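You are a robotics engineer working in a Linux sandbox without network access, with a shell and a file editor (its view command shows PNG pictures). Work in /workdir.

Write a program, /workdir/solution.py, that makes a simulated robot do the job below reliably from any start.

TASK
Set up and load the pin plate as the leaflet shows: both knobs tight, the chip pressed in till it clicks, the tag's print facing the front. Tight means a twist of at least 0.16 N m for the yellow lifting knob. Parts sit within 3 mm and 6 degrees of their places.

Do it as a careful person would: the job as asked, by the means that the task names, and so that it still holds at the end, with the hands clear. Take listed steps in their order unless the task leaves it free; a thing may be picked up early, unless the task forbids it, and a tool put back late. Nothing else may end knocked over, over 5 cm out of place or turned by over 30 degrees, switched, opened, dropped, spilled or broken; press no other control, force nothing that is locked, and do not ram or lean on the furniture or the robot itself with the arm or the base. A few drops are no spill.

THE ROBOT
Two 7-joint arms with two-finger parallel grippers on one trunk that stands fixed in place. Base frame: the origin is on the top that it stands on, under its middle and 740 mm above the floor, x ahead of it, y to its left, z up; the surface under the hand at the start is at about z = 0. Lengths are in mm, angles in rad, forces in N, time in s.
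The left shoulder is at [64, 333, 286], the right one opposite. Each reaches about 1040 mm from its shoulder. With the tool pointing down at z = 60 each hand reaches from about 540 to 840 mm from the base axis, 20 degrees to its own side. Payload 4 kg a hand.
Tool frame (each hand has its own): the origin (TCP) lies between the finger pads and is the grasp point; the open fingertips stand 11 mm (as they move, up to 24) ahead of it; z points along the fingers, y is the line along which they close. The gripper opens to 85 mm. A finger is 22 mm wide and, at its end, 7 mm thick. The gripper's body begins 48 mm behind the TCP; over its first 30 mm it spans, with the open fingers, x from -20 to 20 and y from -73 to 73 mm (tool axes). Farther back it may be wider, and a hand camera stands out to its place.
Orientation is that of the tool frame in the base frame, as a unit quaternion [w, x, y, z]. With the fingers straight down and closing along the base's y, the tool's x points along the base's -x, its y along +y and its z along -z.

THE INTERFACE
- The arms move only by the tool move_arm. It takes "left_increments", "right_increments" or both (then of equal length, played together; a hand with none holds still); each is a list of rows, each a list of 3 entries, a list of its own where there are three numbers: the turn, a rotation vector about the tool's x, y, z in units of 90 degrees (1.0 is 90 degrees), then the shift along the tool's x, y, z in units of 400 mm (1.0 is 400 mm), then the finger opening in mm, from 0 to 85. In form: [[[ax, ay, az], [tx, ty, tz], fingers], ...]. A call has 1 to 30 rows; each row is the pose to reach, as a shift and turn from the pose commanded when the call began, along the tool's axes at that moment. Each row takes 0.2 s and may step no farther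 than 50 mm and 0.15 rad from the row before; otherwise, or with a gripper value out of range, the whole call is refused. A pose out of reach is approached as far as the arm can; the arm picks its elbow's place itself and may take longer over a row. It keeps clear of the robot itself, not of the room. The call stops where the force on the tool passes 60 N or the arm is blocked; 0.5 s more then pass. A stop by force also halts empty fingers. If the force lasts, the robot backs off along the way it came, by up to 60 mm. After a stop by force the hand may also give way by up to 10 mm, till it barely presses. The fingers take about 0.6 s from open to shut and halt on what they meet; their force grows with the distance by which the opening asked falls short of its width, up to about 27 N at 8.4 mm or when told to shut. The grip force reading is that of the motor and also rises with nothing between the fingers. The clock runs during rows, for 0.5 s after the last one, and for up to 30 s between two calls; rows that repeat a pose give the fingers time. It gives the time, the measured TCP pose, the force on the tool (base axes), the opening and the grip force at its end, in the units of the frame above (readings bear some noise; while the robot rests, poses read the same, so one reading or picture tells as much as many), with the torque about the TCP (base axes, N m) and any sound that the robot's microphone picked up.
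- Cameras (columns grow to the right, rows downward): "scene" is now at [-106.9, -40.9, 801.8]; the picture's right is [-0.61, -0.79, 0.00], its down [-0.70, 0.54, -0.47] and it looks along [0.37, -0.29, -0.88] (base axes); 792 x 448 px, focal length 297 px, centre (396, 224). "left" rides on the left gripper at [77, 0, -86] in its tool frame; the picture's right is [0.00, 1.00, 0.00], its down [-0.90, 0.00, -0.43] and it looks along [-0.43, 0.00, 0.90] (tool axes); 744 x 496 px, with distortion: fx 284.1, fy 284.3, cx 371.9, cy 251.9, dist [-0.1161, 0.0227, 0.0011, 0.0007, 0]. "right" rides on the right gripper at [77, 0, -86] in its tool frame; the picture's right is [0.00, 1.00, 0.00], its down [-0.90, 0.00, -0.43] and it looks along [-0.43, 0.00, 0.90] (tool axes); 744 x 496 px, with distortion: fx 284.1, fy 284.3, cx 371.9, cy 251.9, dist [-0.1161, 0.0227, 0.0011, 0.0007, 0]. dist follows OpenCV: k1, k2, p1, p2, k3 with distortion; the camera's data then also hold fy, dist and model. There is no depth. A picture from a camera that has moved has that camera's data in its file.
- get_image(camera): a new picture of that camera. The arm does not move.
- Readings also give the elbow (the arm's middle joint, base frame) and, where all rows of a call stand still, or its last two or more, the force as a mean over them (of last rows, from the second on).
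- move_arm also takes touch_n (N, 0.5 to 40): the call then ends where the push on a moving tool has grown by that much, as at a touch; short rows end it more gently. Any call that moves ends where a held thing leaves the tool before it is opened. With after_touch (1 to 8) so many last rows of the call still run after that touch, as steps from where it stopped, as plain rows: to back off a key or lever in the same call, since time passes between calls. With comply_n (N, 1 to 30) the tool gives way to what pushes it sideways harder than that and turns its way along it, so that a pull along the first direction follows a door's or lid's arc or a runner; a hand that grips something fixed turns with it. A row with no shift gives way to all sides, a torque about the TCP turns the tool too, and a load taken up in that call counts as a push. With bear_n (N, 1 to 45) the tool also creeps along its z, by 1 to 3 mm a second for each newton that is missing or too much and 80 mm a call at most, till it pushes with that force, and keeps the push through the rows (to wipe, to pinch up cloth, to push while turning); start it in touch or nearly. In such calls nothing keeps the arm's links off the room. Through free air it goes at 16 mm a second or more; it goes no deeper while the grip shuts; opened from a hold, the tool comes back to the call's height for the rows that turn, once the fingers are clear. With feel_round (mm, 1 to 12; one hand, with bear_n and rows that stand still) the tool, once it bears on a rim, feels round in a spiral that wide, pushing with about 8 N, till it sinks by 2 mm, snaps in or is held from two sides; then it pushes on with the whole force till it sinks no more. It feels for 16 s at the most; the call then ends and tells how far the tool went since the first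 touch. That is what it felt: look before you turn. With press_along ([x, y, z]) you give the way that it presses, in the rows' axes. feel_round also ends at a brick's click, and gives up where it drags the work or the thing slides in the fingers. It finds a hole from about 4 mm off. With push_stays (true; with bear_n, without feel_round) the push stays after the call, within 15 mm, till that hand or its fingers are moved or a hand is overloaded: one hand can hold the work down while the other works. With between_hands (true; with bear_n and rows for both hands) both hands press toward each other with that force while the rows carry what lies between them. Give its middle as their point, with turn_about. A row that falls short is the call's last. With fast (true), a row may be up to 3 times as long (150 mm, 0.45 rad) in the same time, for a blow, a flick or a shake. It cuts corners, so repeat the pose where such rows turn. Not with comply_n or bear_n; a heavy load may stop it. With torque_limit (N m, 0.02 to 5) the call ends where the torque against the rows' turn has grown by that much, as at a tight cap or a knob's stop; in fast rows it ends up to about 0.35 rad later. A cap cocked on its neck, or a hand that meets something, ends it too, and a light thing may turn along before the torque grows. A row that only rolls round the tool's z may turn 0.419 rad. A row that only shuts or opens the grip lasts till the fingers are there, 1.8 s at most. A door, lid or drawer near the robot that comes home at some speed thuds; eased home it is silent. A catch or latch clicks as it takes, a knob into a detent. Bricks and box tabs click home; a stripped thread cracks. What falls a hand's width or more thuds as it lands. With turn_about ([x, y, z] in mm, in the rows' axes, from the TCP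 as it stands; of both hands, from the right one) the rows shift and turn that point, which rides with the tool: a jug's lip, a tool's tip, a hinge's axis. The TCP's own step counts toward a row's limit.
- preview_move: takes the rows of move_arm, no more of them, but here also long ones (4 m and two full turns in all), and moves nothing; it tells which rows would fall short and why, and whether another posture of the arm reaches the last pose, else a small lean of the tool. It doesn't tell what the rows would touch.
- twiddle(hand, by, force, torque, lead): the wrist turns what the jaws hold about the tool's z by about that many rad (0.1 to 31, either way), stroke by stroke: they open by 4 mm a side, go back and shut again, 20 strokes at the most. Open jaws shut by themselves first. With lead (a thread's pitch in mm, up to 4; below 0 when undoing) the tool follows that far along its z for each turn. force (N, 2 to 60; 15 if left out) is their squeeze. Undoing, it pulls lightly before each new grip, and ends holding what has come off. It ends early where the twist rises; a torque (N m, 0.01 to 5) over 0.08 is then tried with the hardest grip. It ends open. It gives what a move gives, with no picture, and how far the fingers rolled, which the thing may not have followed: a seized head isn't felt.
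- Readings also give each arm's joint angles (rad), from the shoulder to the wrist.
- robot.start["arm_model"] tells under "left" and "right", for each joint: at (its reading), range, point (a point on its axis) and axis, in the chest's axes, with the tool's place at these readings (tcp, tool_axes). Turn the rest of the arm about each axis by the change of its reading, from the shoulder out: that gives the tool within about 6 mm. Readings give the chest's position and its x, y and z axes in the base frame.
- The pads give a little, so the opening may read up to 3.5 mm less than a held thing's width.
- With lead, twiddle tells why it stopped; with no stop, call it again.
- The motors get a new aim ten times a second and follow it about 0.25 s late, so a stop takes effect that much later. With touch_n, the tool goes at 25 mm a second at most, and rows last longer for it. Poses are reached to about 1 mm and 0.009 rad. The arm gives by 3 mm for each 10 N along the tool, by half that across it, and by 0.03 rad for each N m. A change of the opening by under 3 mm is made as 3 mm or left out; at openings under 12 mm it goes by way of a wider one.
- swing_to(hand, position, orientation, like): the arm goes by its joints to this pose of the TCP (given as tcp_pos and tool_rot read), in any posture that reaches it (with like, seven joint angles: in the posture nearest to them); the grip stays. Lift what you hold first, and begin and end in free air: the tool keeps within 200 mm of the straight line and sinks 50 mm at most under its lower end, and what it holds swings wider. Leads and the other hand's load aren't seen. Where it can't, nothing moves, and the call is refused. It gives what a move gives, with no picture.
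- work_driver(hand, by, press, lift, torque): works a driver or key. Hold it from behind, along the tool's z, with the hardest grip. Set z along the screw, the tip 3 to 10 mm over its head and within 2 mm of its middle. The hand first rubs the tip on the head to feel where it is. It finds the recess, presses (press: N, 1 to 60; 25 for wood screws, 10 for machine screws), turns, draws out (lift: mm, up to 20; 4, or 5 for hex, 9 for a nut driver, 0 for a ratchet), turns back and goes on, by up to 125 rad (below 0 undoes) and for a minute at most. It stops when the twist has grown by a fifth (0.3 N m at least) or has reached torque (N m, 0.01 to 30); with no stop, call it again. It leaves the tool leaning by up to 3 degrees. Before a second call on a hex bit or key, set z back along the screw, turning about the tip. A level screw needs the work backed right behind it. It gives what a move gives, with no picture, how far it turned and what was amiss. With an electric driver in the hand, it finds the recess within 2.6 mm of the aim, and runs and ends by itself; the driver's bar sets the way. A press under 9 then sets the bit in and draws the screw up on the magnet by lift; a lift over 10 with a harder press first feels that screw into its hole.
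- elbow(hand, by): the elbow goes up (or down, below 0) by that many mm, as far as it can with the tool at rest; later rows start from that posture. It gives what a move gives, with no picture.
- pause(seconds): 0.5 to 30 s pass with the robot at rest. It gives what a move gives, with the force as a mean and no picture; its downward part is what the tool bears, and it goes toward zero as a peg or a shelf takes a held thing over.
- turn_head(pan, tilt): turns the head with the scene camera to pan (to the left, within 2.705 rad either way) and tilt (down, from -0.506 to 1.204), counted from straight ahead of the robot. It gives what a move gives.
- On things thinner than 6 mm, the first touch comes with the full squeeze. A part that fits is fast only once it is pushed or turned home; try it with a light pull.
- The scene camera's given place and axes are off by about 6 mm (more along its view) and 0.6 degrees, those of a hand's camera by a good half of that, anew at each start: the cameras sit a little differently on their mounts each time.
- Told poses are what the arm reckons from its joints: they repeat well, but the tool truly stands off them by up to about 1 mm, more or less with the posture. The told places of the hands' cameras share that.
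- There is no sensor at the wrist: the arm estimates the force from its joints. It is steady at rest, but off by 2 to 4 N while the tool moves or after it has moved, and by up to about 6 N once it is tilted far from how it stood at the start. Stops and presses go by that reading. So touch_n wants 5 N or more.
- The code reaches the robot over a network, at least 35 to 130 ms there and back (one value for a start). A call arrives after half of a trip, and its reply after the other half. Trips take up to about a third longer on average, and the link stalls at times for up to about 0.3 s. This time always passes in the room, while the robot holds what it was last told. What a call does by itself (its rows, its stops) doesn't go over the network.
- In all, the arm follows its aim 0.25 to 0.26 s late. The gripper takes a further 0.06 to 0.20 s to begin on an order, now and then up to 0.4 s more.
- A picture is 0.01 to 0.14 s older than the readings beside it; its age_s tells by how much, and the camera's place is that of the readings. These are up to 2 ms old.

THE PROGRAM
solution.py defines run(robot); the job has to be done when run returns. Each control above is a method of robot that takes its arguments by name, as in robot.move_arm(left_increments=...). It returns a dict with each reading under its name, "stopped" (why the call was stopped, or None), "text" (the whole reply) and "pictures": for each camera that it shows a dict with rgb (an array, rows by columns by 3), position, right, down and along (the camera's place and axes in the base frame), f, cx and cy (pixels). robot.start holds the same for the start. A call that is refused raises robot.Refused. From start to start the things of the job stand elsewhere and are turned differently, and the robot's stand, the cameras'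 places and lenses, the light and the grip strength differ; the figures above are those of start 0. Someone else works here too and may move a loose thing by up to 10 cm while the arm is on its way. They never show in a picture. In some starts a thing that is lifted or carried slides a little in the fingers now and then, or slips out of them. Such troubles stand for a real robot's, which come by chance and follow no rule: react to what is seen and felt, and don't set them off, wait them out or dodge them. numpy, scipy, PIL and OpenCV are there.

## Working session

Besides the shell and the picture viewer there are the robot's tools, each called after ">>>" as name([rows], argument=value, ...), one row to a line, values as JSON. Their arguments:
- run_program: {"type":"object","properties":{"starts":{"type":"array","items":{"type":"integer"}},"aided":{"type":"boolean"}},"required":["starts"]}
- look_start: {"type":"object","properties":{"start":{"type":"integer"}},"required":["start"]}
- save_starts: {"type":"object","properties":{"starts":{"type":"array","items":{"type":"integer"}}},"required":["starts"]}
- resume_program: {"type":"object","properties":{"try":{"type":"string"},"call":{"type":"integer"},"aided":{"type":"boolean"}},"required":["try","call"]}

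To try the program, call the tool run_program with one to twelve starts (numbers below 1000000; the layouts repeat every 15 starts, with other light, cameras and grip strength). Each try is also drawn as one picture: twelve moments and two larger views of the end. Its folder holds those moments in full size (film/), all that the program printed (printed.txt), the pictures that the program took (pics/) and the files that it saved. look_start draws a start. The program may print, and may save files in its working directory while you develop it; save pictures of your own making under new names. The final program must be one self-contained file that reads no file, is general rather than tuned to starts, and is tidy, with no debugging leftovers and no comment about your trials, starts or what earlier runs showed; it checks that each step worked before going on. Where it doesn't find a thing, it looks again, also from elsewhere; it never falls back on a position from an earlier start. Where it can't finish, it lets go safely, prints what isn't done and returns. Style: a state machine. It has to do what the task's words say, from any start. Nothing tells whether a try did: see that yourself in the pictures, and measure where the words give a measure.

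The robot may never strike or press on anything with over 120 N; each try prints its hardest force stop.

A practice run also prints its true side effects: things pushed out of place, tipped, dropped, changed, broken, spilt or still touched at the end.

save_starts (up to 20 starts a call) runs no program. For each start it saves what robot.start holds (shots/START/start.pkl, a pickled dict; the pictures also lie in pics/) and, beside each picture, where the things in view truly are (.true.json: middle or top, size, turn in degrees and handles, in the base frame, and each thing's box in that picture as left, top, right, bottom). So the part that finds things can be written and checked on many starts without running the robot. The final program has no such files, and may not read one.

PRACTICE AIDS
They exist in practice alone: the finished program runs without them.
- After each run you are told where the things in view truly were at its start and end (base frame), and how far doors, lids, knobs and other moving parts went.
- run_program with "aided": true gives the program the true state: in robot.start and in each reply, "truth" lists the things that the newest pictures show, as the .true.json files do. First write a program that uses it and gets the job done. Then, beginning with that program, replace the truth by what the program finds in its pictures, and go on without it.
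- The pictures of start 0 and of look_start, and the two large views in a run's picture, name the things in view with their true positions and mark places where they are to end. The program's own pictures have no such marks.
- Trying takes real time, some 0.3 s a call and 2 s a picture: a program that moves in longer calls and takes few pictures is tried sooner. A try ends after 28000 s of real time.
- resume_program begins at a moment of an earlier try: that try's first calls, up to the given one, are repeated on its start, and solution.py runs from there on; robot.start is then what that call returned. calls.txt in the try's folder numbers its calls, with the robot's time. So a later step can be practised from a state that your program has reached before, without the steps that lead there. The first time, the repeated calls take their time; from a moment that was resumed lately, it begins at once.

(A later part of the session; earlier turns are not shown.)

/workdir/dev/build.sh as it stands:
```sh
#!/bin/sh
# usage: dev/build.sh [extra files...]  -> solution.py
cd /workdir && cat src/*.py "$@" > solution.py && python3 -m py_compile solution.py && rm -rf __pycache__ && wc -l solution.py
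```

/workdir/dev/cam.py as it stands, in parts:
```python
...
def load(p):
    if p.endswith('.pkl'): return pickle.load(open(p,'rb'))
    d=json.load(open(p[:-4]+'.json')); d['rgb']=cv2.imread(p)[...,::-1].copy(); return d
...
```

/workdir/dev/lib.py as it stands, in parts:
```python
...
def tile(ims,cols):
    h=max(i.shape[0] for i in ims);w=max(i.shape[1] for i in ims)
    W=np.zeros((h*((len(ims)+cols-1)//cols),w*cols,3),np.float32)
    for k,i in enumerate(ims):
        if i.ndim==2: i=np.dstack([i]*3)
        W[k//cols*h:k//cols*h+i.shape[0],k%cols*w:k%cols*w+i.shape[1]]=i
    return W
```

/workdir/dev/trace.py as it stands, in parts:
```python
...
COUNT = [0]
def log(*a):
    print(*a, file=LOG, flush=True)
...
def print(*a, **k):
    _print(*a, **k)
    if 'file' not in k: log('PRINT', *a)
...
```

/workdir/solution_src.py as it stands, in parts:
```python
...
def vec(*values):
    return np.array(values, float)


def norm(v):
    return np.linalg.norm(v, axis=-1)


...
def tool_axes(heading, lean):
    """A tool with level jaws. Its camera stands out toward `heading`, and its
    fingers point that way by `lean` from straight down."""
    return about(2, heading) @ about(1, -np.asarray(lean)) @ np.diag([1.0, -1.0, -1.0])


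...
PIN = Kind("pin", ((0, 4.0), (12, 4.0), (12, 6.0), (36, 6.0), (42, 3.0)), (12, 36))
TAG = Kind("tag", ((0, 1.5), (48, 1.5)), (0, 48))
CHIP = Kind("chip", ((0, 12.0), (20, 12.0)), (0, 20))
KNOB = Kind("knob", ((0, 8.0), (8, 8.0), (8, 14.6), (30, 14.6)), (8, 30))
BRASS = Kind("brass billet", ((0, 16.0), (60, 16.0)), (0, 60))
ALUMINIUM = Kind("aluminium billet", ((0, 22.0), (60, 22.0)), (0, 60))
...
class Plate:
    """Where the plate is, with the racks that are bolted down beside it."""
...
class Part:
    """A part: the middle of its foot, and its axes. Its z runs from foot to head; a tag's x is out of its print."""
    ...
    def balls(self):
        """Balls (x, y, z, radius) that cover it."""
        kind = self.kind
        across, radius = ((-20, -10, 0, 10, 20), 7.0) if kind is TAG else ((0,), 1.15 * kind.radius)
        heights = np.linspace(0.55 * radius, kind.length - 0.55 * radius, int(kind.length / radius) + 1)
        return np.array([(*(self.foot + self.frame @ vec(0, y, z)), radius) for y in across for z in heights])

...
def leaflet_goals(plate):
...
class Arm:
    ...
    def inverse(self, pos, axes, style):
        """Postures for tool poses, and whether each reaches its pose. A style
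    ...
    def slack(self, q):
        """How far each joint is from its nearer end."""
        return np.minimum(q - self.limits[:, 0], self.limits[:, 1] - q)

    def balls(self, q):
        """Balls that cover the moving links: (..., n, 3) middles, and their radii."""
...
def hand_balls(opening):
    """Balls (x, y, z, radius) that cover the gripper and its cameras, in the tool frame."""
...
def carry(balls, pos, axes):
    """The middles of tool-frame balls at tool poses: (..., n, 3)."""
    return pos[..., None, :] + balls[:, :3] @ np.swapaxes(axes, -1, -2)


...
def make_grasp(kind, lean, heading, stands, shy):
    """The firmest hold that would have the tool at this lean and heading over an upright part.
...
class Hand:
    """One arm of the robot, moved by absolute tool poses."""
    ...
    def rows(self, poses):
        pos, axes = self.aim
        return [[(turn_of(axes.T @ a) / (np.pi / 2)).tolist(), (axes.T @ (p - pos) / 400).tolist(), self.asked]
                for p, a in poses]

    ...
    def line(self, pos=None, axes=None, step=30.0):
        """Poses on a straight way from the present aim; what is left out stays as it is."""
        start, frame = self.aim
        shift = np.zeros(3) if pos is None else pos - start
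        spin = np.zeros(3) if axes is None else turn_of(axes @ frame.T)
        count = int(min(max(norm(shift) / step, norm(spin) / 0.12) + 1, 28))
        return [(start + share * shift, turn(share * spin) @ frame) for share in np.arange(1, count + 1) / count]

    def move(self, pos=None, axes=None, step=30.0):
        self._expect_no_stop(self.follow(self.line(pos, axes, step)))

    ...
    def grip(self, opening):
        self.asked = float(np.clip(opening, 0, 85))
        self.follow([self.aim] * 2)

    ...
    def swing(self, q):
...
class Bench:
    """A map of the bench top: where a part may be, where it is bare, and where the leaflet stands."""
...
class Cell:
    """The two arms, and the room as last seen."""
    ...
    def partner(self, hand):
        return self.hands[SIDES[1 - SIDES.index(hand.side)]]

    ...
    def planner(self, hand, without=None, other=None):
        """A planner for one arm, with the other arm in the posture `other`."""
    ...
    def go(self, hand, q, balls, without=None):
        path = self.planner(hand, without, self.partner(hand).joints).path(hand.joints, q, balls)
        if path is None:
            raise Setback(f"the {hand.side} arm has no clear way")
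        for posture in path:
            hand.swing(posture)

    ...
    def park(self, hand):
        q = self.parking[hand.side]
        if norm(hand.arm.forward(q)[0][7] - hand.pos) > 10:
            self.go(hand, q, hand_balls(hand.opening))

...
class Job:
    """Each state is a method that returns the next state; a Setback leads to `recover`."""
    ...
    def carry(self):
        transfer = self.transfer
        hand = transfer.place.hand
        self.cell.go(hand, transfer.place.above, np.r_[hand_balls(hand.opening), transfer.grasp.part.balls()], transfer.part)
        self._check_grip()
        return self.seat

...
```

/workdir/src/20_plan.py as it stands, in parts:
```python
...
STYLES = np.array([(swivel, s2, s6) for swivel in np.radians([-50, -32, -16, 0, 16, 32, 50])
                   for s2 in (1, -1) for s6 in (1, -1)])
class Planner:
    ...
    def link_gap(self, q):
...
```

```bash
cd /workdir && grep -n "FETCH\|PRINT\|sighting\|bias\|feel_round\|heard" runs/017_start38/log.txt | sed -e "s/\[('[a-z ]*', /[(/" -e 's/ q \[[^]]*\]//' -e 's/ T \[[^]]*\]//' | cut -c1-190 | head -110
```

```text
24:  sighting chip [ 266.17 -361.93   22.01] score 0.28 [ 0.09  1.25 -1.99] 
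29:FETCH pin [ 286.3 -211.9   24.5]->[ 131.4 -437.8   28.5] left c2.9 open24 pick(l56 h-135) place(l56 h-135) foot[-24.   0.  32.]
48:  bias [-0.06  0.22 -0.12] at [ 131.42 -437.85   28.51]
51:    38 t94 move_ l 2 {'bear_n': 12, 'feel_round': 4} pos [ 140.5 -426.4   44.9] F [-1.8 -0.5  1.2] op 12.0 gf 43.6 stopped in row 2 (left hand): it sank and bears again, or is held from t
57:  sighting pin [ 131.42 -437.85   28.51] score 0.37 [0.1  0.48 0.  ] [([131.0, -438.0, 29.0], 0, 89.0)]
59:FETCH pin [ 286.2 -247.9   24.5]->[ 165.5 -418.2   28.5] left c1.4 open24 pick(l22 h-165) place(l22 h-135) foot[-14.   0.  39.]
78:  bias [0.23 0.2  0.1 ] at [ 165.48 -418.21   28.51]
86:  sighting pin [ 165.48 -418.21   28.51] score 0.42 [0.17 0.05 0.  ] [([166.0, -418.0, 29.0], 0, 120.0)]
88:FETCH pin [ 250.2 -247.9   24.5]->[ 165.5 -457.5   28.5] left c2.8 open24 pick(l22 h-120) place(l22 h-105) foot[-14.   0.  39.]
106:  bias [ 0.43  0.61 -0.14] at [ 165.46 -457.53   28.51]
109:    76 t176 move_ l 2 {'bear_n': 12, 'feel_round': 4} pos [ 165.  -453.4   49. ] F [-0.4  0.4  1. ] op 12.0 gf 43.1 stopped in row 2 (left hand): it sank and bears again, or is held from
115:  sighting pin [ 165.46 -457.53   28.51] score 0.44 [-0.08  0.35  0.  ] [([165.0, -458.0, 29.0], 0, 106.0)]
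117:FETCH pin [ 214.2 -247.9   24.5]->[ 231.8 -413.1   28.5] left c1.4 open24 pick(l11 h-105) place(l11 h-75) foot[-7.  0. 40.]
136:  bias [0.22 0.78 0.31] at [ 231.79 -413.05   28.51]
139:    96 t218 move_ l 2 {'bear_n': 12, 'feel_round': 4} pos [ 229.5 -409.4   48.5] F [0.8 0.4 1.4] op 12.0 gf 43.3 stopped in row 2 (left hand): it sank and bears again, or is held from tw
145:  sighting pin [ 231.79 -413.05   28.51] score 0.39 [-0.41 -0.09  0.  ] [([232.0, -413.0, 29.0], 0, 120.0)]
147:FETCH pin [ 213.9 -731.9   24.5]->[ 139.7 -517.    28.5] right c2.2 open24 pick(l-11 h-45) place(l-11 h-60) foot[ 7.  0. 40.]
166:  bias [-0.14  0.35 -0.09] at [ 139.72 -517.     28.51]
174:  sighting pin [ 139.72 -517.     28.51] score 0.45 [-0.27  0.09  0.  ] [([140.0, -517.0, 29.0], 0, 75.0)]
176:FETCH pin [ 213.9 -767.9   24.5]->[ 231.8 -462.8   28.5] right c1.9 open24 pick(l-11 h-0) place(l-11 h-15) foot[ 7.  0. 40.]
194:  bias [-0.26 -0.37  0.16] at [ 231.76 -462.76   28.51]
202:  sighting pin [ 231.76 -462.76   28.51] score 0.47 [-0.46 -0.16  0.  ] [([232.0, -463.0, 29.0], 0, 75.0)]
204:FETCH pin [ 250.3 -211.9   24.5]->[ 274.8 -437.9   28.5] right c1.9 open24 pick(l-22 h-0) place(l-22 h15) foot[14.  0. 39.]
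223:  bias [-0.04 -0.74  0.44] at [ 274.82 -437.94   28.51]
231:  sighting pin [ 274.82 -437.94   28.51] score 0.48 [ 0.13 -0.13  0.  ] [([275.0, -438.0, 29.0], 0, 105.0)]
233:FETCH pin [ 249.9 -731.9   24.5]->[ 182.8 -541.9   28.5] right c1.8 open24 pick(l-11 h-45) place(l-11 h-60) foot[ 7.  0. 40.]
251:  bias [-0.24  0.01  0.11] at [ 182.76 -541.88   28.51]
259:  sighting pin [ 182.76 -541.88   28.51] score 0.48 [-0.07 -0.04  0.  ] [([183.0, -542.0, 29.0], 0, 75.0)]
261:FETCH pin [ 285.9 -731.9   24.5]->[ 139.7 -566.7   28.5] right c1.4 open24 pick(l-11 h-90) place(l-11 h-75) foot[ 7.  0. 40.]
279:  bias [-0.05  0.64  0.11] at [ 139.69 -566.71   28.51]
287:  sighting pin [ 139.69 -566.71   28.51] score 0.47 [-0.01 -0.07  0.  ] [([140.0, -567.0, 29.0], 0, 105.0)]
289:FETCH pin [ 249.9 -767.9   24.5]->[ 223.4 -541.9   28.5] right c1.4 open24 pick(l-11 h-15) place(l-11 h-45) foot[ 7.  0. 40.]
307:  bias [-0.16 -0.04  0.28] at [ 223.36 -541.9    28.51]
315:  sighting pin [ 223.36 -541.9    28.51] score 0.48 [-0.39 -0.14  0.  ] [([224.0, -542.0, 29.0], 0, 60.0)]
317:FETCH pin [ 285.9 -767.9   24.5]->[ 257.4 -522.3   28.5] right c1.3 open24 pick(l0 h-45) place(l0 h-15) foot[ 0.  0. 39.]
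335:  bias [ 0.04 -0.42  0.38] at [ 257.42 -522.27   28.51]
343:  sighting pin [ 257.42 -522.27   28.51] score 0.48 [-0.22 -0.2   0.  ] [([258.0, -522.0, 29.0], 0, 120.0)]
345:FETCH pin [ 214.3 -211.9   24.5]->[ 257.4 -561.6   28.5] right c2.3 open24 pick(l-11 h45) place(l-11 h-60) foot[ 7.  0. 40.]
364:  bias [-0.3   0.12  0.23] at [ 257.4  -561.58   28.51]
372:  sighting pin [ 257.4  -561.58   28.51] score 0.49 [-0.31  0.21  0.  ] [([257.0, -561.0, 29.0], 0, -15.0)]
374:FETCH chip [ 161.8 -231.1   25.5]->[ 266.2 -361.9   22. ] left c1.8 open36 pick(l22 h-165) place(l22 h-135) foot[-14.   0.  34.]
393:  bias [0.03 0.33 0.11] at [ 266.17 -361.93   22.01]
401:  sighting chip [ 266.17 -361.93   22.01] score 0.62 [0.31 0.47 5.96] []
407:  bias [0.36 0.56 0.35] at [ 266.17 -361.93   32.01]
416:FETCH chip [ 266.2 -361.9   28. ]->[ 266.2 -361.9   22. ] left c0.3 open36 pick(l11 h-120) place(l11 h-120) foot[-8.  0. 35.]
434:  bias [0.29 0.32 0.21] at [ 266.17 -361.93   22.01]
442:  sighting chip [ 266.17 -361.93   22.01] score 0.40 [-1.01 -0.28  0.58] []
448:  bias [0.12 0.51 0.31] at [ 266.17 -361.93   32.01]
451:    300 t536 move_ l 7 {'bear_n': 15} pos [ 260.4 -372.2   58.9] F [-0.9 -2.9  9.4] op 0.0 gf 33.7  heard: snap
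455:FETCH tag [ 169.9 -749.9   26.5]->[ 132.  -611.8   30.5] right c0.9 open15 pick(l0 h-90) place(l0 h-90) foot[ 0.  0. 40.]
474:  bias [0. 0. 0.] at [ 132.01 -611.85   30.51]
482:  sighting tag [ 132.01 -611.85   30.51] score 0.57 [-0.08  0.    0.  ] []
484:FETCH knob [   7.7 -743.8   14.5]->[ 200.  -619.9   34.5] right c0.6 open41 pick(l0 h-105) place(l0 h-75) foot[ 0.  0. 27.]
502:  bias [ 0.  0. -0.] at [ 200.01 -619.89   34.51]
514:  sighting knob [ 200.01 -619.89   34.51] score 0.52 [-0.61 -0.16  7.96] []
520:  bias [0. 0. 0.] at [ 200.01 -619.89   49.51]
607:FETCH knob [  79.4 -228.4   14.5]->[ 274.  -150.    14.5] RELAY left c1.8 open41 pick(l-11 h120) place(l-11 h150) foot[ 4.  0. 28.]
628:  bias [ 0.  0. -0.] at [ 274.   -150.     14.51]
637:FETCH knob [ 274.5 -149.9   14.5]->[ 200.2 -359.9   34.5] left c2.2 open41 pick(l0 h-90) place(l0 h-30) foot[ 0.  0. 27.]
655:  bias [-0.02  1.04  0.4 ] at [ 200.17 -359.89   34.51]
667:  sighting knob [ 200.17 -359.89   34.51] score 0.48 [-0.6  -1.09  8.15] []
674:  bias [-0.51  0.78  0.37] at [ 200.17 -359.89   49.51]
761:FETCH brass billet [ 174.6 -833.9   29.5]->[ 154.1 -437.9   49.5] right c3.2 open44 pick(l-22 h-150) place(l-22 h-60) foot[20.  0. 55.]
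780:  bias [-0.28  0.33  0.4 ] at [ 154.12 -437.86   49.51]
788:  sighting brass billet [ 154.12 -437.86   49.51] score 0.55 [ 1.61 -1.84  0.  ] [([155.0, -439.0, 50.0], 0, 57.0)]
790:FETCH aluminium billet [ 113.2 -691.2   29.5]->[ 246.1 -437.9   49.5] right c2.4 open56 pick(l-11 h-90) place(l-11 h-60) foot[13.  0. 55.]
808:  bias [-0.03 -0.03  0.51] at [ 246.12 -437.92   49.51]
816:  sighting aluminium billet [ 246.12 -437.92   49.51] score 0.46 [0.69 0.07 0.  ] [([247.0, -438.0, 50.0], 0, 166.0)]
818:FETCH aluminium billet [ 152.7 -130.2   29.5]->[ 154.1 -541.9   49.5] left c3.0 open56 pick(l56 h-165) place(l56 h-120) foot[-40.   0.  38.]
838:  bias [ 0.  0. -0.] at [ 154.06 -541.86   49.51]
846:  sighting aluminium billet [ 154.06 -541.86   49.51] score 0.66 [ 0.3  -1.99  0.  ] [([154.0, -544.0, 50.0], 0, 42.0)]
848:FETCH brass billet [  54.1 -423.3   29.5]->[ 246.1 -541.9   49.5] right c3.4 open44 pick(l-45 h-90) place(l-45 h-120) foot[35.  0. 47.]
868:  bias [0. 0. 0.] at [ 246.06 -541.92   49.51]
876:  sighting brass billet [ 246.06 -541.92   49.51] score 0.49 [-0.14  0.12  0.  ] [([246.0, -542.0, 50.0], 0, -77.0)]
900:  sighting pin [ 131.42 -437.85   28.51] score 0.34 [-0.23 -0.    0.  ] 
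901:  sighting pin [ 165.48 -418.21   28.51] score 0.38 [-0.07 -0.13  0.  ] 
902:  sighting pin [ 165.46 -457.53   28.51] score 0.33 [ 0.1  -0.11  0.  ] 
903:  sighting pin [ 231.79 -413.05   28.51] score 0.38 [-0.39 -0.02  0.  ] 
904:  sighting pin [ 139.72 -517.     28.51] score 0.44 [-0.13 -0.01  0.  ] 
905:  sighting pin [ 231.76 -462.76   28.51] score 0.27 [-0.12  0.06  0.  ] 
906:  sighting pin [ 274.82 -437.94   28.51] score 0.44 [ 0.09 -0.22  0.  ] 
907:  sighting pin [ 182.76 -541.88   28.51] score 0.45 [-0.   -0.15  0.  ] 
908:  sighting pin [ 139.69 -566.71   28.51] score 0.22 [-1.1   0.02  0.  ] 
909:  sighting pin [ 223.36 -541.9    28.51] score 0.36 [ 0.12 -0.61  0.  ] 
910:  sighting pin [ 257.42 -522.27   28.51] score 0.32 [-0.13  0.07  0.  ] 
911:  sighting pin [ 257.4  -561.58   28.51] score 0.32 [-0.04 -0.03  0.  ] 
912:  sighting knob [ 200.17 -359.89   34.51] score 0.60 [ 0.11  0.01 -0.63] 
913:  sighting chip [ 266.17 -361.93   22.01] score 0.60 [ 0.42  0.57 -0.14] 
914:  sighting tag [ 132.01 -611.85   30.51] score 0.60 [-0.17  0.02  0.  ] 
915:  sighting knob [ 200.01 -619.89   34.51] score 0.57 [-0.12  0.96  0.1 ] 
916:  sighting brass billet [ 154.12 -437.86   49.51] score 0.51 [ 1.44 -0.65  0.  ] 
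917:  sighting aluminium billet [ 246.12 -437.92   49.51] score 0.54 [ 1.13 -0.03  0.  ] 
918:  sighting aluminium billet [ 154.06 -541.86   49.51] score 0.50 [ 1.   -1.58  0.  ] 
919:  sighting brass billet [ 246.06 -541.92   49.51] score 0.49 [0.14 0.09 0.  ] 
925:PRINT The pin plate is set up and loaded.
```

```bash
cd /workdir && sed -n '393,415p;434,454p' runs/017_start38/log.txt | sed -e 's/ q \[[^]]*\]//' | cut -c1-200; sed -n '502,530p;585,606p' runs/017_start38/log.txt | sed -e 's/ q \[[^]]*\]//' | cut -c1-150
```

```text
  bias [0.03 0.33 0.11] at [ 266.17 -361.93   22.01]
    261 t484 move_ l 1  pos [ 266.2 -361.7  121.1] F [-0.2  1.5  0.2] T [-0.12  0.16  0.09] op 23.6 gf 44.3 q   
    262 t488 move_ l 19 {'touch_n': 8.0} pos [ 265.8 -361.2   55.5] F [-0.7 -0.2  1.9] T [0.19 0.04 0.12] op 23.6 gf 43.7 stopped in row 19 (left hand): the force on the tool changed by as much as was
RELEASE
    263 t489 move_ l 2  pos [ 266.4 -361.8   55.1] F [-0.9 -0.5  1. ] T [0.19 0.   0.1 ] op 36.4 gf 0.1 q   
    264 t490 move_ l 3  pos [ 266.4 -361.6   75.7] F [0.2 0.7 0.1] T [-0.05  0.32  0.04] op 36.4 gf 0.1 q   
    265 t491 move_ l 2  pos [ 265.6 -361.8  120.4] F [-0.2 -0.4  0.2] T [0.   0.26 0.09] op 36.4 gf 0.0 q   
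    266 t491 picture 60 left truth []
  sighting chip [ 266.17 -361.93   22.01] score 0.62 [0.31 0.47 5.96] []
CHOOSE
PRESS
    267 t493 move_ l 2  pos [ 265.6 -362.   120.3] F [-0.1 -0.3  0.3] T [-0.02  0.26  0.1 ] op 0.0 gf 32.3 q   
    268 t495 swing l   pos [ 262.8 -367.7  105.4] F [1.1 1.3 1.2] T [-0.07  0.32  0.1 ] op 0.0 gf 32.5  
    269 t495 picture 61 left truth [('nest pin', [232.0, -413.0, 29.0], 0, 120.0)]
  bias [0.36 0.56 0.35] at [ 266.17 -361.93   32.01]
    270 t496 move_ l 1  pos [ 262.9 -367.5  105.3] F [1.1 1.2 1.1] T [-0.07  0.32  0.1 ] op 0.0 gf 33.0 q   
    271 t499 move_ l 13 {'touch_n': 6} pos [ 262.5 -367.9   64.2] F [0.1 0.1 1.9] T [ 0.03  0.37 -0.13] op 0.0 gf 32.9 stopped in row 13 (left hand): the force on the tool changed by as much as was as
    272 t501 move_ l 7 {'bear_n': 15} pos [ 263.  -369.2   62.2] F [-1.8  3.  15.3] T [ 0.09  0.41 -0.04] op 0.0 gf 32.4  
    273 t503 move_ l 7 {'bear_n': 22} pos [ 262.7 -369.5   61.7] F [-3.   7.1 22.8] T [ 0.23  0.43 -0.02] op 0.0 gf 33.8  
    274 t505 move_ l 7 {'bear_n': 30} pos [ 262.5 -370.    61.2] F [-4.2 10.3 31.1] T [0.55 0.45 0.01] op 0.0 gf 34.1  
    275 t506 move_ l 3  pos [ 262.5 -370.    61.5] F [-0.8 -3.2  5.7] T [-0.17  0.39 -0.03] op 0.0 gf 32.8 q   
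    276 t507 move_ l 1  pos [ 263.8 -365.1   80.4] F [-0.6  0.   1.4] T [0.05 0.01 0.01] op 0.0 gf 32.9 q   
CHOOSE
  bias [0.29 0.32 0.21] at [ 266.17 -361.93   22.01]
    289 t520 move_ l 1  pos [ 266.3 -362.6  120.5] F [ 0.8 -0.4 -0.3] T [ 0.1   0.4  -0.07] op 24.0 gf 43.9 q   
    290 t524 move_ l 19 {'touch_n': 8.0} pos [ 264.7 -363.4   55. ] F [ 0.3 -0.2  1.4] T [-0.12  0.41  0.03] op 24.0 gf 43.6 stopped in row 19 (left hand): the force on the tool changed by as much as 
RELEASE
    291 t526 move_ l 2  pos [ 266.2 -362.8   54.2] F [0.2 1.  0.2] T [-0.03  0.29  0.12] op 36.4 gf 0.0 q   
    292 t527 move_ l 3  pos [ 266.  -362.5   74.5] F [ 0.8 -0.8 -0.2] T [0.19 0.45 0.02] op 36.4 gf 0.1 q   
    293 t528 move_ l 2  pos [ 266.  -362.3  120. ] F [ 0.3 -0.5  0.2] T [ 0.1   0.19 -0.18] op 36.4 gf 0.0 q   
    294 t528 picture 65 left truth []
  sighting chip [ 266.17 -361.93   22.01] score 0.40 [-1.01 -0.28  0.58] []
CHOOSE
PRESS
    295 t529 move_ l 2  pos [ 265.9 -362.7  119.8] F [ 0.3 -0.4  0.3] T [ 0.14  0.21 -0.15] op 0.0 gf 31.1 q   
    296 t530 swing l   pos [ 263.1 -367.7  105.5] F [1.6 1.1 0.6] T [-0.04  0.35  0.08] op 0.0 gf 31.2  
    297 t530 picture 66 left truth [('nest pin', [232.0, -413.0, 29.0], 0, 120.0)]
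  bias [0.12 0.51 0.31] at [ 266.17 -361.93   32.01]
    298 t531 move_ l 1  pos [ 262.9 -367.9  105.2] F [1.2 1.  0.4] T [-0.08  0.29  0.06] op 0.0 gf 30.7 q   
    299 t534 move_ l 13 {'touch_n': 6} pos [ 263.1 -367.9   66.1] F [0.5 0.6 1.5] T [0.13 0.03 0.03] op 0.0 gf 33.9 stopped in row 13 (left hand): the force on the tool changed by as much as was asked
    300 t536 move_ l 7 {'bear_n': 15} pos [ 260.4 -372.2   58.9] F [-0.9 -2.9  9.4] T [-0.08  0.32  0.05] op 0.0 gf 33.7  heard: snap
    301 t538 move_ l 3  pos [ 262.7 -367.3   68.8] F [-0.1  1.  -0.2] T [ 0.03  0.18 -0.08] op 0.0 gf 31.2 q   
    302 t538 move_ l 1  pos [ 264.9 -363.5   96.1] F [ 0.5  0.3 -0.5] T [-0.07  0.2  -0.05] op 0.0 gf 31.2 q   
CHOOSE
  bias [ 0.  0. -0.] at [ 200.01 -619.89   34.51]
    334 t583 move_ r 1  pos [ 199.9 -619.6  112.2] F [-1.   1.4 -0.6] T [-0.19 -0.17  0.05] op 29.2 gf 43.6 q   
    335 t587 move_ r 17 {'touch_n': 8.0} pos [ 199.5 -619.4   52.5] F [-0.8  1.   0.2] T [-0.09 -0.2   0.01] op 29.2 gf 43.5 stopped in row 17 (right 
THREAD
    336 t589 move_ r 4  pos [ 200.6 -619.8   52.4] F [0.2 0.8 0.3] T [ 0.05 -0.07 -0.04] op 29.2 gf 43.5 q   
    337 t590 move_ r 3  pos [ 200.6 -619.8   52.5] F [  0.9  -0.8 -12.8] T [ 0.01 -0.08 -0.03] op 29.2 gf 43.8 q   
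    338 t591 move_ r 3  pos [ 200.6 -619.8   52.5] F [-0.3  1.5 -0.9] T [ 0.06 -0.04 -0.04] op 29.2 gf 44.0 q   
RELEASE
    339 t592 move_ r 2  pos [ 200.  -619.6   52.5] F [-0.4  1.4 -0.8] T [-0.02 -0.09 -0.08] op 41.6 gf 0.1 q   
    340 t594 move_ r 3  pos [ 199.9 -619.5   72.6] F [-1.2  0.7 -1.6] T [-0.08 -0.1  -0.03] op 41.6 gf 0.1 q   
    341 t594 move_ r 2  pos [ 199.8 -619.7  112.8] F [ 0.1  1.4 -2.1] T [-0.18  0.11 -0.12] op 41.6 gf 0.0 q   
    342 t594 picture 74 right truth []
  sighting knob [ 200.01 -619.89   34.51] score 0.52 [-0.61 -0.16  7.96] []
CHOOSE
TIGHTEN
    343 t596 move_ r 2  pos [ 199.7 -619.6  112.3] F [ 0.1  1.5 -1.9] T [-0.19  0.11 -0.11] op 41.6 gf 0.2 q   
    344 t602 swing r   pos [ 199.8 -620.2  103.6] F [-1.5  1.1 -0.5] T [ 0.01 -0.22  0.08] op 41.6 gf 0.0  
    345 t602 picture 75 right truth []
  bias [0. 0. 0.] at [ 200.01 -619.89   49.51]
    346 t603 move_ r 1  pos [ 199.9 -620.3  103.7] F [-1.5  1.  -0.6] T [ 0.03 -0.22  0.07] op 41.6 gf 0.0 q   
    347 t606 move_ r 13 {'touch_n': 10} pos [ 199.6 -620.    54.1] F [ 0.1  1.1 -0.6] T [-0.11  0.01  0.15] op 41.6 gf 0.1  
    348 t607 move_ r 2  pos [ 199.7 -619.9   54.4] F [-1.2  0.4  0.2] T [ 0.11 -0.27  0.11] op 30.0 gf 43.9 q   
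    349 t608 move_ r 1  pos [ 199.7 -619.9   54.4] F [-0.7  1.2  2.5] T [ 0.05 -0.1   0.08] op 30.0 gf 44.0 q   
    350 t609 move_ r 1  pos [ 199.7 -619.9   54.3] F [-0.9  0.7  2.8] T [ 0.12 -0.03  0.07] op 30.0 gf 43.8 q   
    351 t610 move_ r 2  pos [ 199.6 -619.9   54.3] F [-0.6  0.1 -0.3] T [ 0.11 -0.06  0.05] op 30.0 gf 21.0 q   
    352 t613 move_ r 8  pos [ 200.1 -620.3   53.7] F [-2.1  2.3  0.3] T [-0.22 -0.07 -0.05] op 30.0 gf 22.2 q   
    353 t614 move_ r 2  pos [ 200.1 -620.3   53.7] F [-1.5  1.9  0.1] T [-0.22 -0.09 -0.05] op 41.6 gf 0.1 q   
    354 t617 move_ r 8  pos [ 200.3 -620.5   53.8] F [ 0.   2.2 -1. ] T [-0.22  0.12 -0.02] op 41.6 gf 0.0 q   
    355 t618 move_ r 2  pos [ 200.  -620.5   54. ] F [-2.  -0.3 -1. ] T [-0.09  0.08  0.03] op 29.2 gf 43.0 q   
    410 t698 move_ r 8  pos [ 200.1 -620.4   54. ] F [-1.5  1.1 -1.5] T [-0.08 -0.2  -0.09] op 41.2 gf 0.0 q   
    411 t699 move_ r 2  pos [ 199.6 -620.6   54.1] F [-2.6  0.6 -0.2] T [-0.13 -0.06 -0.1 ] op 29.6 gf 43.6 q   
    412 t700 move_ r 1  pos [ 199.6 -620.5   54.1] F [-2.9 -1.3 -1. ] T [-0.03 -0.02 -0.03] op 29.6 gf 43.5 q   
    413 t701 move_ r 1  pos [ 199.6 -620.5   54. ] F [-3.7 -1.4 -1.4] T [-0.02 -0.09  0.07] op 29.6 gf 43.4 q   
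    414 t702 move_ r 2  pos [ 199.6 -620.5   54. ] F [-3.9 -1.5 -1.4] T [-0.02 -0.12  0.02] op 29.6 gf 23.5 q   
    415 t705 move_ r 8  pos [ 199.7 -619.9   53.3] F [-1.1  0.4  0. ] T [ 0.07  0.04 -0.01] op 29.6 gf 23.2 q   
    416 t706 move_ r 2  pos [ 199.6 -619.9   53.3] F [-0.2  0.5 -0.1] T [0.05 0.04 0.02] op 41.2 gf 0.1 q   
    417 t708 move_ r 8  pos [ 200.2 -620.2   53.6] F [-0.3  0.2 -0.7] T [-0.05  0.03  0.09] op 41.2 gf 0.0 q   
    418 t710 move_ r 2  pos [ 199.6 -620.3   53.8] F [-2.8 -0.5  0.4] T [0.04 0.06 0.12] op 30.4 gf 44.3 q   
    419 t711 move_ r 1  pos [ 199.6 -620.3   53.8] F [-1.9 -1.5  0. ] T [0.03 0.12 0.08] op 30.4 gf 43.6 q   
    420 t711 move_ r 1  pos [ 199.6 -620.3   53.7] F [-2.  -1.5 -0.6] T [-0.03  0.16  0.  ] op 30.4 gf 44.1 q   
    421 t712 move_ r 2  pos [ 199.7 -620.3   53.7] F [-2.1 -1.6 -0.8] T [0.   0.12 0.01] op 30.4 gf 23.5 q   
    422 t715 move_ r 8  pos [ 199.7 -620.2   53.4] F [-2.4  1.4 -0.1] T [-0.05 -0.09  0.23] op 29.6 gf 18.3 q   
    423 t717 move_ r 2  pos [ 199.7 -620.2   53.4] F [-1.5  0.4 -0.8] T [-0.04 -0.13 -0.04] op 41.6 gf 0.0 q   
    424 t719 move_ r 7  pos [ 199.9 -620.2   53.6] F [-1.2  0.6 -1.2] T [ 0.01 -0.07  0.  ] op 41.6 gf 0.0 q   
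    425 t720 move_ r 2  pos [ 199.6 -620.    53.8] F [-0.9  0.5 -0.9] T [-0.01  0.06  0.06] op 30.0 gf 43.9 q   
    426 t721 move_ r 1  pos [ 199.6 -620.    53.8] F [-1.1 -0.3 -0.8] T [0.05 0.07 0.55] op 30.0 gf 44.2 q   
    427 t722 move_ r 1  pos [ 199.6 -620.    53.8] F [-1.1  0.4 -0.8] T [-0.05  0.03  0.86] op 30.0 gf 43.8 q   
    428 t723 move_ r 2  pos [ 199.6 -620.    53.8] F [-1.   2.1 -1.6] T [-0.21 -0.08  0.  ] op 41.2 gf 0.1 q   
    429 t724 move_ r 3  pos [ 200.1 -619.6   73.9] F [ 0.1  1.2 -0.8] T [-0.01  0.07 -0.11] op 41.2 gf 0.0 q   
    430 t725 move_ r 1  pos [ 199.8 -619.7  104.1] F [-0.5  1.6 -0.3] T [-0.27 -0.02 -0.08] op 41.2 gf 0.1 q   
CHOOSE
```

```bash
cd /workdir && ls runs/017_start38/state* | tr '\n' ' '; sed -n '245,252p;260,263p' runs/017_start38/calls.txt; grep -c . runs/017_start38/calls.txt; grep preview runs/017_start38/calls.txt | head -3; sed -n '49,56p' runs/017_start38/log.txt | sed -e 's/ q \[[^]]*\]//' | cut -c1-420
```

```text
runs/017_start38/state0022.pkl runs/017_start38/state0042.pkl runs/017_start38/state0061.pkl runs/017_start38/state0080.pkl runs/017_start38/state0100.pkl runs/017_start38/state0119.pkl runs/017_start38/state0137.pkl runs/017_start38/state0156.pkl runs/017_start38/state0174.pkl runs/017_start38/state0192.pkl runs/017_start38/state0210.pkl runs/017_start38/state0228.pkl runs/017_start38/state0247.pkl runs/017_start38/state0266.pkl runs/017_start38/state0276.pkl runs/017_start38/state0294.pkl runs/017_start38/state0302.pkl runs/017_start38/state0321.pkl runs/017_start38/state0342.pkl runs/017_start38/state0430.pkl runs/017_start38/state0451.pkl runs/017_start38/state0472.pkl runs/017_start38/state0561.pkl runs/017_start38/state0580.pkl runs/017_start38/state0598.pkl runs/017_start38/state0618.pkl runs/017_start38/state0638.pkl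 245 462.3 s move_arm
246 463.2 s move_arm
247 463.3 s get_image
248 467.4 s swing_to
249 468.8 s move_arm
250 473.4 s swing_to
251 473.5 s get_image
252 474.5 s move_arm
260 482.7 s get_image
261 483.5 s move_arm
262 487.9 s move_arm
263 489.1 s move_arm
662
348 606.0 s preview_move
480 806.8 s preview_move
    36 t82 move_ l 1  pos [ 140.6 -428.6  118.5] F [-0.9 -1.   0.8] T [ 0.12  0.11 -0.11] op 12.0 gf 43.2 q   
    37 t86 move_ l 21 {'touch_n': 8.0} pos [ 140.4 -427.9   55.4] F [-1.6 -0.2  0.8] T [-0.05  0.14  0.  ] op 12.0 gf 44.3 stopped in row 19 (left hand): the force on the tool changed by as much as was asked; the commanded pose now lies on the row's line, as far along as the tool got 
    38 t94 move_ l 2 {'bear_n': 12, 'feel_round': 4} pos [ 140.5 -426.4   44.9] F [-1.8 -0.5  1.2] T [ 0.1   0.19 -0.16] op 12.0 gf 43.6 stopped in row 2 (left hand): it sank and bears again, or is held from two sides; the commanded pose is now the measured one the left tool went since the first touch: [-0.1, 1.5, -0.3]
RELEASE
    39 t95 move_ l 2  pos [ 140.5 -426.4   44.7] F [-1.4 -0.9  0.1] T [ 0.09  0.15 -0.14] op 24.4 gf 0.0 q   
    40 t96 move_ l 3  pos [ 140.7 -426.5   64.5] F [-1.1 -0.5  0.6] T [ 0.03  0.2  -0.13] op 24.4 gf 0.1 q   
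    41 t98 move_ l 2  pos [ 140.3 -428.5  118.4] F [-0.7 -0.9  0.4] T [ 0.08  0.17 -0.27] op 24.4 gf 0.0 q   
    42 t98 picture 12 left truth [('nest pin', [131.0, -438.0, 29.0], 0, 89.0)]
```

```bash
cd /workdir && cat >> dev/trace.py <<'EOF'
_can = Hand.can_roll
def can_roll(self, angle):
    COUNT[0] += 1
    r = _can(self, angle); log('    %d preview' % COUNT[0], angle, r); return r
Hand.can_roll = can_roll
KINDS = {k.name: k for k in (PIN, TAG, CHIP, KNOB, BRASS, ALUMINIUM)}
def restore(robot, run_name, call, state=None):
    st = pickle.load(open('/workdir/shots/0/start.pkl', 'rb'))
    r = robot.pause(seconds=0.5); COUNT[0] = call + 1
    st.update(r)
    try: robot.start = st
    except Exception: robot.start.update(st)
    J = Job(robot); c = J.cell
    s = pickle.load(open('/workdir/runs/%s/state%04d.pkl' % (run_name, state or call), 'rb'))
    c.plate = Plate(*s['plate']); c.mounts = s['mounts']; c.bench = Bench.__new__(Bench); c.bench.__dict__.update(s['bench'])
    c.parts = [Part(KINDS[k], f, m) for k, f, m in s['parts']]
    G = leaflet_goals(c.plate)
    for k, f, done, i in s['goals']:
        g = min(G, key=lambda g: norm(g.place.foot - f)); g.done = done; g.part = None if i is None else c.parts[i]; J.goals.append(g)
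    return J
def steps(J, state, until):
    while state and not until(state):
        try: state = state()
        except Setback as e:
            print(state.__name__, e); J.setbacks += 1; state = J.recover if J.setbacks < 3 else None
    return state
EOF
cat > dev/x4.py <<'EOF'
def run(robot):
    c=Cell(robot)
    for side,cases in (('right',[(180,56),(165,56),(180,45),(0,-34),(0,-45),(30,-34),(-30,-34)]),('left',[(15,-11),(-150,45),(-135,34),(-120,34),(-90,34),(0,-22),(45,-11),(180,45)])):
        h=c.hands[side];c.park(c.partner(h));h.grip(12)
        for hd,ln in cases:
            ax=tool_axes(np.radians(hd),np.radians(ln));g=make_grasp(PIN,np.radians(ln),0.,[(Part(PIN,vec(0,0,8)),20.)],0)
            res=[];q0=None
            for x in (175,160,150,143,137,131,125,119,113,107):
                pos=vec(x,-338,85)-ax@g.part.foot
                q,ok=h.arm.inverse(np.tile(pos,(len(STYLES),1)),np.tile(ax,(len(STYLES),1,1)),STYLES)
                P=c.planner(h,other=c.partner(h).joints)
                cost=np.where(ok&(h.arm.slack(q).min(-1)>0.02)&(P.link_gap(q)>0),np.abs(STYLES[:,0])+0.3*(STYLES[:,1]<0)+.5*(STYLES[:,2]<0),99)
                if cost.min()>50: res.append((x,'noik'));continue
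                q=q[cost.argmin()];balls=hand_balls(12)
                m=carry(balls,pos,ax);d=np.hypot(m[:,0]-60,m[:,1]+330)-balls[:,3]
                if d.min()<50: break
                try:
                    if q0 is None: c.go(h,q,balls)
                    else: h.swing(q)
                    q0=q;res.append((x,round(d.min(),1),int(d.argmin()),'ok'))
                except Setback as e:
                    pv=robot.preview_move(**{side+'_increments':h.rows(h.line(pos,ax))})['text'] if q0 is not None else ''
                    res.append((x,round(d.min(),1),int(d.argmin()),str(e)[-45:],pv[:230]))
                    if sum(len(r)>4 for r in res)>2: break
            log('CASE',side,hd,ln,[r for r in res if len(r)==4][-1:],[r for r in res if len(r)!=4])
            if q0 is not None: h.move(h.aim[0]+vec(40,0,20))
    log([(i,b) for i,b in enumerate(hand_balls(12).round().tolist())][:22])
EOF
dev/build.sh dev/trace.py dev/x4.py
```

```text
1800 solution.py
```

>>> run_program(starts=[30], aided=true)

```text
start 30: the program ran to its end; ended at 134 s after 118 calls; force stops 0; side effects: none; picture: runs/018_start30/film.png
truly, at the start (base frame, mm): nest pin middle [286.0, -668.0, 25.0], turned 90.0 degrees; nest pin middle [286.0, -632.0, 25.0], turned 90.0 degrees; nest pin middle [250.0, -668.0, 25.0], turned 90.0 degrees; nest pin middle [286.0, -148.0, 25.0], turned 90.0 degrees; nest pin middle [286.0, -112.0, 25.0], turned 90.0 degrees; nest pin middle [250.0, -148.0, 25.0], turned 90.0 degrees; nest pin middle [250.0, -632.0, 25.0], turned 90.0 degrees; nest pin middle [214.0, -668.0, 25.0], turned 90.0 degrees; nest pin middle [214.0, -632.0, 25.0], turned 90.0 degrees; nest pin middle [250.0, -112.0, 25.0], turned 90.0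 degrees; nest pin middle [214.0, -148.0, 25.0], turned 90.0 degrees; nest pin middle [214.0, -112.0, 25.0], turned 90.0 degrees; brass billet middle [343.0, -739.0, 30.0], turned 109.0 degrees; aluminium billet middle [286.0, 40.0, 30.0], turned -28.0 degrees; aluminium billet middle [-38.0, -703.0, 30.0], turned 36.0 degrees; brass billet middle [344.0, -316.0, 30.0], turned 36.0 degrees
truly, at the end (base frame, mm): nest pin middle [286.0, -668.0, 25.0], turned 90.0 degrees; nest pin middle [286.0, -632.0, 25.0], turned 90.0 degrees; nest pin middle [250.0, -668.0, 25.0], turned 90.0 degrees; nest pin middle [286.0, -148.0, 25.0], turned 90.0 degrees; nest pin middle [286.0, -112.0, 25.0], turned 90.0 degrees; nest pin middle [250.0, -148.0, 25.0], turned 90.0 degrees; nest pin middle [250.0, -632.0, 25.0], turned 90.0 degrees; nest pin middle [214.0, -668.0, 25.0], turned 90.0 degrees; nest pin middle [214.0, -632.0, 25.0], turned 90.0 degrees; nest pin middle [250.0, -112.0, 25.0], turned 90.0 degrees; nest pin middle [214.0, -148.0, 25.0], turned 90.0 degrees; nest pin middle [214.0, -112.0, 25.0], turned 90.0 degrees; brass billet middle [343.0, -739.0, 30.0], turned 109.0 degrees; aluminium billet middle [286.0, 40.0, 30.0], turned -28.0 degrees; aluminium billet middle [-38.0, -703.0, 30.0], turned 36.0 degrees; brass billet middle [344.0, -316.0, 30.0], turned 36.0 degrees
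```

```bash
cd /workdir && grep "CASE\|^\[" runs/018_start30/log.txt | sed 's/np.float64//g'
```

```text
CASE right 180 56 [(137, (64.8), 27, 'ok')] [(131, (58.8), 27, 'refused: it found no way there; nothing moved', 'every row is in reach'), (125, (52.8), 27, 'refused: it found no way there; nothing moved', "right hand would fall short: row 1 (row 1: the arm would meet the robot's body; short by 7.0 mm and 0.0 rad; no clear posture reaches the last pose from here)")]
CASE right 165 56 [(137, (64.2), 4, 'ok')] [(131, (58.4), 4, 'refused: it found no way there; nothing moved', 'every row is in reach'), (125, (52.6), 4, 'refused: it found no way there; nothing moved', "right hand would fall short: row 1 (row 1: the arm would meet the robot's body; short by 9.0 mm and 0.0 rad; no clear posture reaches the last pose from here)")]
CASE right 180 45 [(137, (62.2), 27, 'ok')] [(131, (56.2), 27, 'refused: it found no way there; nothing moved', "right hand would fall short: row 1 (row 1: the arm would meet the robot's body; short by 4.0 mm and 0.0 rad; no clear posture reaches the last pose from here)"), (125, (50.2), 27, 'refused: it found no way there; nothing moved', "right hand would fall short: row 1 (row 1: the arm would meet the robot's body; short by 11.0 mm and 0.0 rad; no clear posture reaches the last pose from here)")]
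CASE right 0 -34 [(137, (60.1), 0, 'ok')] [(131, (54.1), 0, 'refused: it found no way there; nothing moved', "right hand would fall short: row 1 (row 1: the arm would meet the robot's body; short by 6.0 mm and 0.0 rad; no clear posture reaches the last pose from here)")]
CASE right 0 -45 [(137, (62.2), 0, 'ok')] [(131, (56.2), 0, 'refused: it found no way there; nothing moved', "right hand would fall short: row 1 (row 1: the arm would meet the robot's body; short by 4.0 mm and 0.0 rad; no clear posture reaches the last pose from here; it does with the tool turned by [0.0, -0.262, 0.0] rad about the base a"), (125, (50.2), 0, 'refused: it found no way there; nothing moved', "right hand would fall short: row 1 (row 1: the arm would meet the robot's body; short by 11.0 mm and 0.0 rad; no clear posture reaches the last pose from here)")]
CASE right 30 -34 [(143, (63.4), 0, 'ok')] [(137, (57.4), 0, 'refused: it found no way there; nothing moved', "right hand would fall short: row 1 (row 1: the arm would meet the robot's body; short by 4.0 mm and 0.0 rad; no clear posture reaches the last pose from here; it does with the tool turned by [-0.192, -0.105, 0.14] rad about the ba"), (131, (51.4), 0, 'refused: it found no way there; nothing moved', "right hand would fall short: row 1 (row 1: the arm would meet the robot's body; short by 10.0 mm and 0.0 rad; no clear posture reaches the last pose from here)")]
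CASE right -30 -34 [(143, (63.8), 23, 'ok')] [(137, (57.8), 23, 'refused: it found no way there; nothing moved', 'every row is in reach'), (131, (51.9), 23, 'refused: it found no way there; nothing moved', "right hand would fall short: row 1 (row 1: the arm would meet the robot's body; short by 9.0 mm and 0.0 rad; no clear posture reaches the last pose from here)")]
CASE left 15 -11 [(160, (80.8), 12, 'ok')] [(150, (71.0), 12, 'refused: it found no way there; nothing moved', 'left hand would fall short: row 1 (row 1: the arm would meet the other arm; short by 8.0 mm and 0.0 rad; no clear posture reaches the last pose from here; it does with the tool turned by [-0.227, 0.14, 0.035] rad about the base ax'), (143, (64.2), 12, 'refused: it found no way there; nothing moved', 'left hand would fall short: row 1 (row 1: the arm would meet the other arm; short by 14.0 mm and 0.0 rad; no clear posture reaches the last pose from here; it does with the tool turned by [-0.227, 0.14, 0.035] rad about the base a'), (137, (58.4), 12, 'refused: it found no way there; nothing moved', 'left hand would fall short: row 1 (row 1: the arm would meet the other arm; short by 20.0 mm and 0.0 rad; no clear posture reaches the last pose from here)')]
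CASE left -150 45 [(143, (65.1), 27, 'ok')] [(137, (59.1), 27, 'refused: it found no way there; nothing moved', 'every row is in reach'), (131, (53.2), 27, 'refused: it found no way there; nothing moved', "left hand would fall short: row 1 (row 1: the arm would meet the robot's body; short by 7.0 mm and 0.0 rad; no clear posture reaches the last pose from here)")]
CASE left -135 34 [(150, (58.2), 44, 'ok')] [(143, (51.2), 44, 'refused: it found no way there; nothing moved', 'every row is in reach')]
CASE left -120 34 [(150, (58.5), 44, 'ok')] [(143, (51.5), 44, 'refused: it found no way there; nothing moved', 'every row is in reach')]
CASE left -90 34 [] [(175, (55.3), 41, 'refused: it found no way there; nothing moved', '')]
CASE left 0 -22 [(137, (59.9), 0, 'ok')] [(131, (53.9), 0, 'refused: it found no way there; nothing moved', 'left hand would fall short: row 1 (row 1: the arm would meet the other arm; short by 6.0 mm and 0.0 rad; no clear posture reaches the last pose from here)')]
CASE left 45 -11 [(160, (61.9), 14, 'ok')] [(150, (53.1), 13, 'refused: it found no way there; nothing moved', 'every row is in reach')]
CASE left 180 45 [] [(175, 'noik'), (160, 'noik'), (150, 'noik'), (143, 'noik'), (137, 'noik'), (131, (56.2), 27, 'refused: it found no way there; nothing moved', ''), (125, (50.2), 27, 'refused: it found no way there; nothing moved', '')]
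[(0, [-8.0, -10.0, 21.0, 4.0]), (1, [-8.0, -10.0, 12.0, 4.0]), (2, [-8.0, -10.0, 3.0, 4.0]), (3, [-8.0, -10.0, -6.0, 4.0]), (4, [8.0, -10.0, 21.0, 4.0]), (5, [8.0, -10.0, 12.0, 4.0]), (6, [8.0, -10.0, 3.0, 4.0]), (7, [8.0, -10.0, -6.0, 4.0]), (8, [0.0, -14.0, 12.0, 6.0]), (9, [0.0, -14.0, 1.0, 6.0]), (10, [0.0, -14.0, -10.0, 6.0]), (11, [-9.0, -14.0, -22.0, 10.0]), (12, [-9.0, -28.0, -22.0, 10.0]), (13, [-9.0, -42.0, -49.0, 12.0]), (14, [-9.0, -54.0, -71.0, 12.0]), (15, [9.0, -14.0, -22.0, 10.0]), (16, [9.0, -28.0, -22.0, 10.0]), (17, [9.0, -42.0, -49.0, 12.0]), (18, [9.0, -54.0, -71.0, 12.0]), (19, [0.0, -12.0, -68.0, 20.0]), (20, [0.0, -22.0, -92.0, 23.0]), (21, [83.0, -8.0, -103.0, 22.0])]
```

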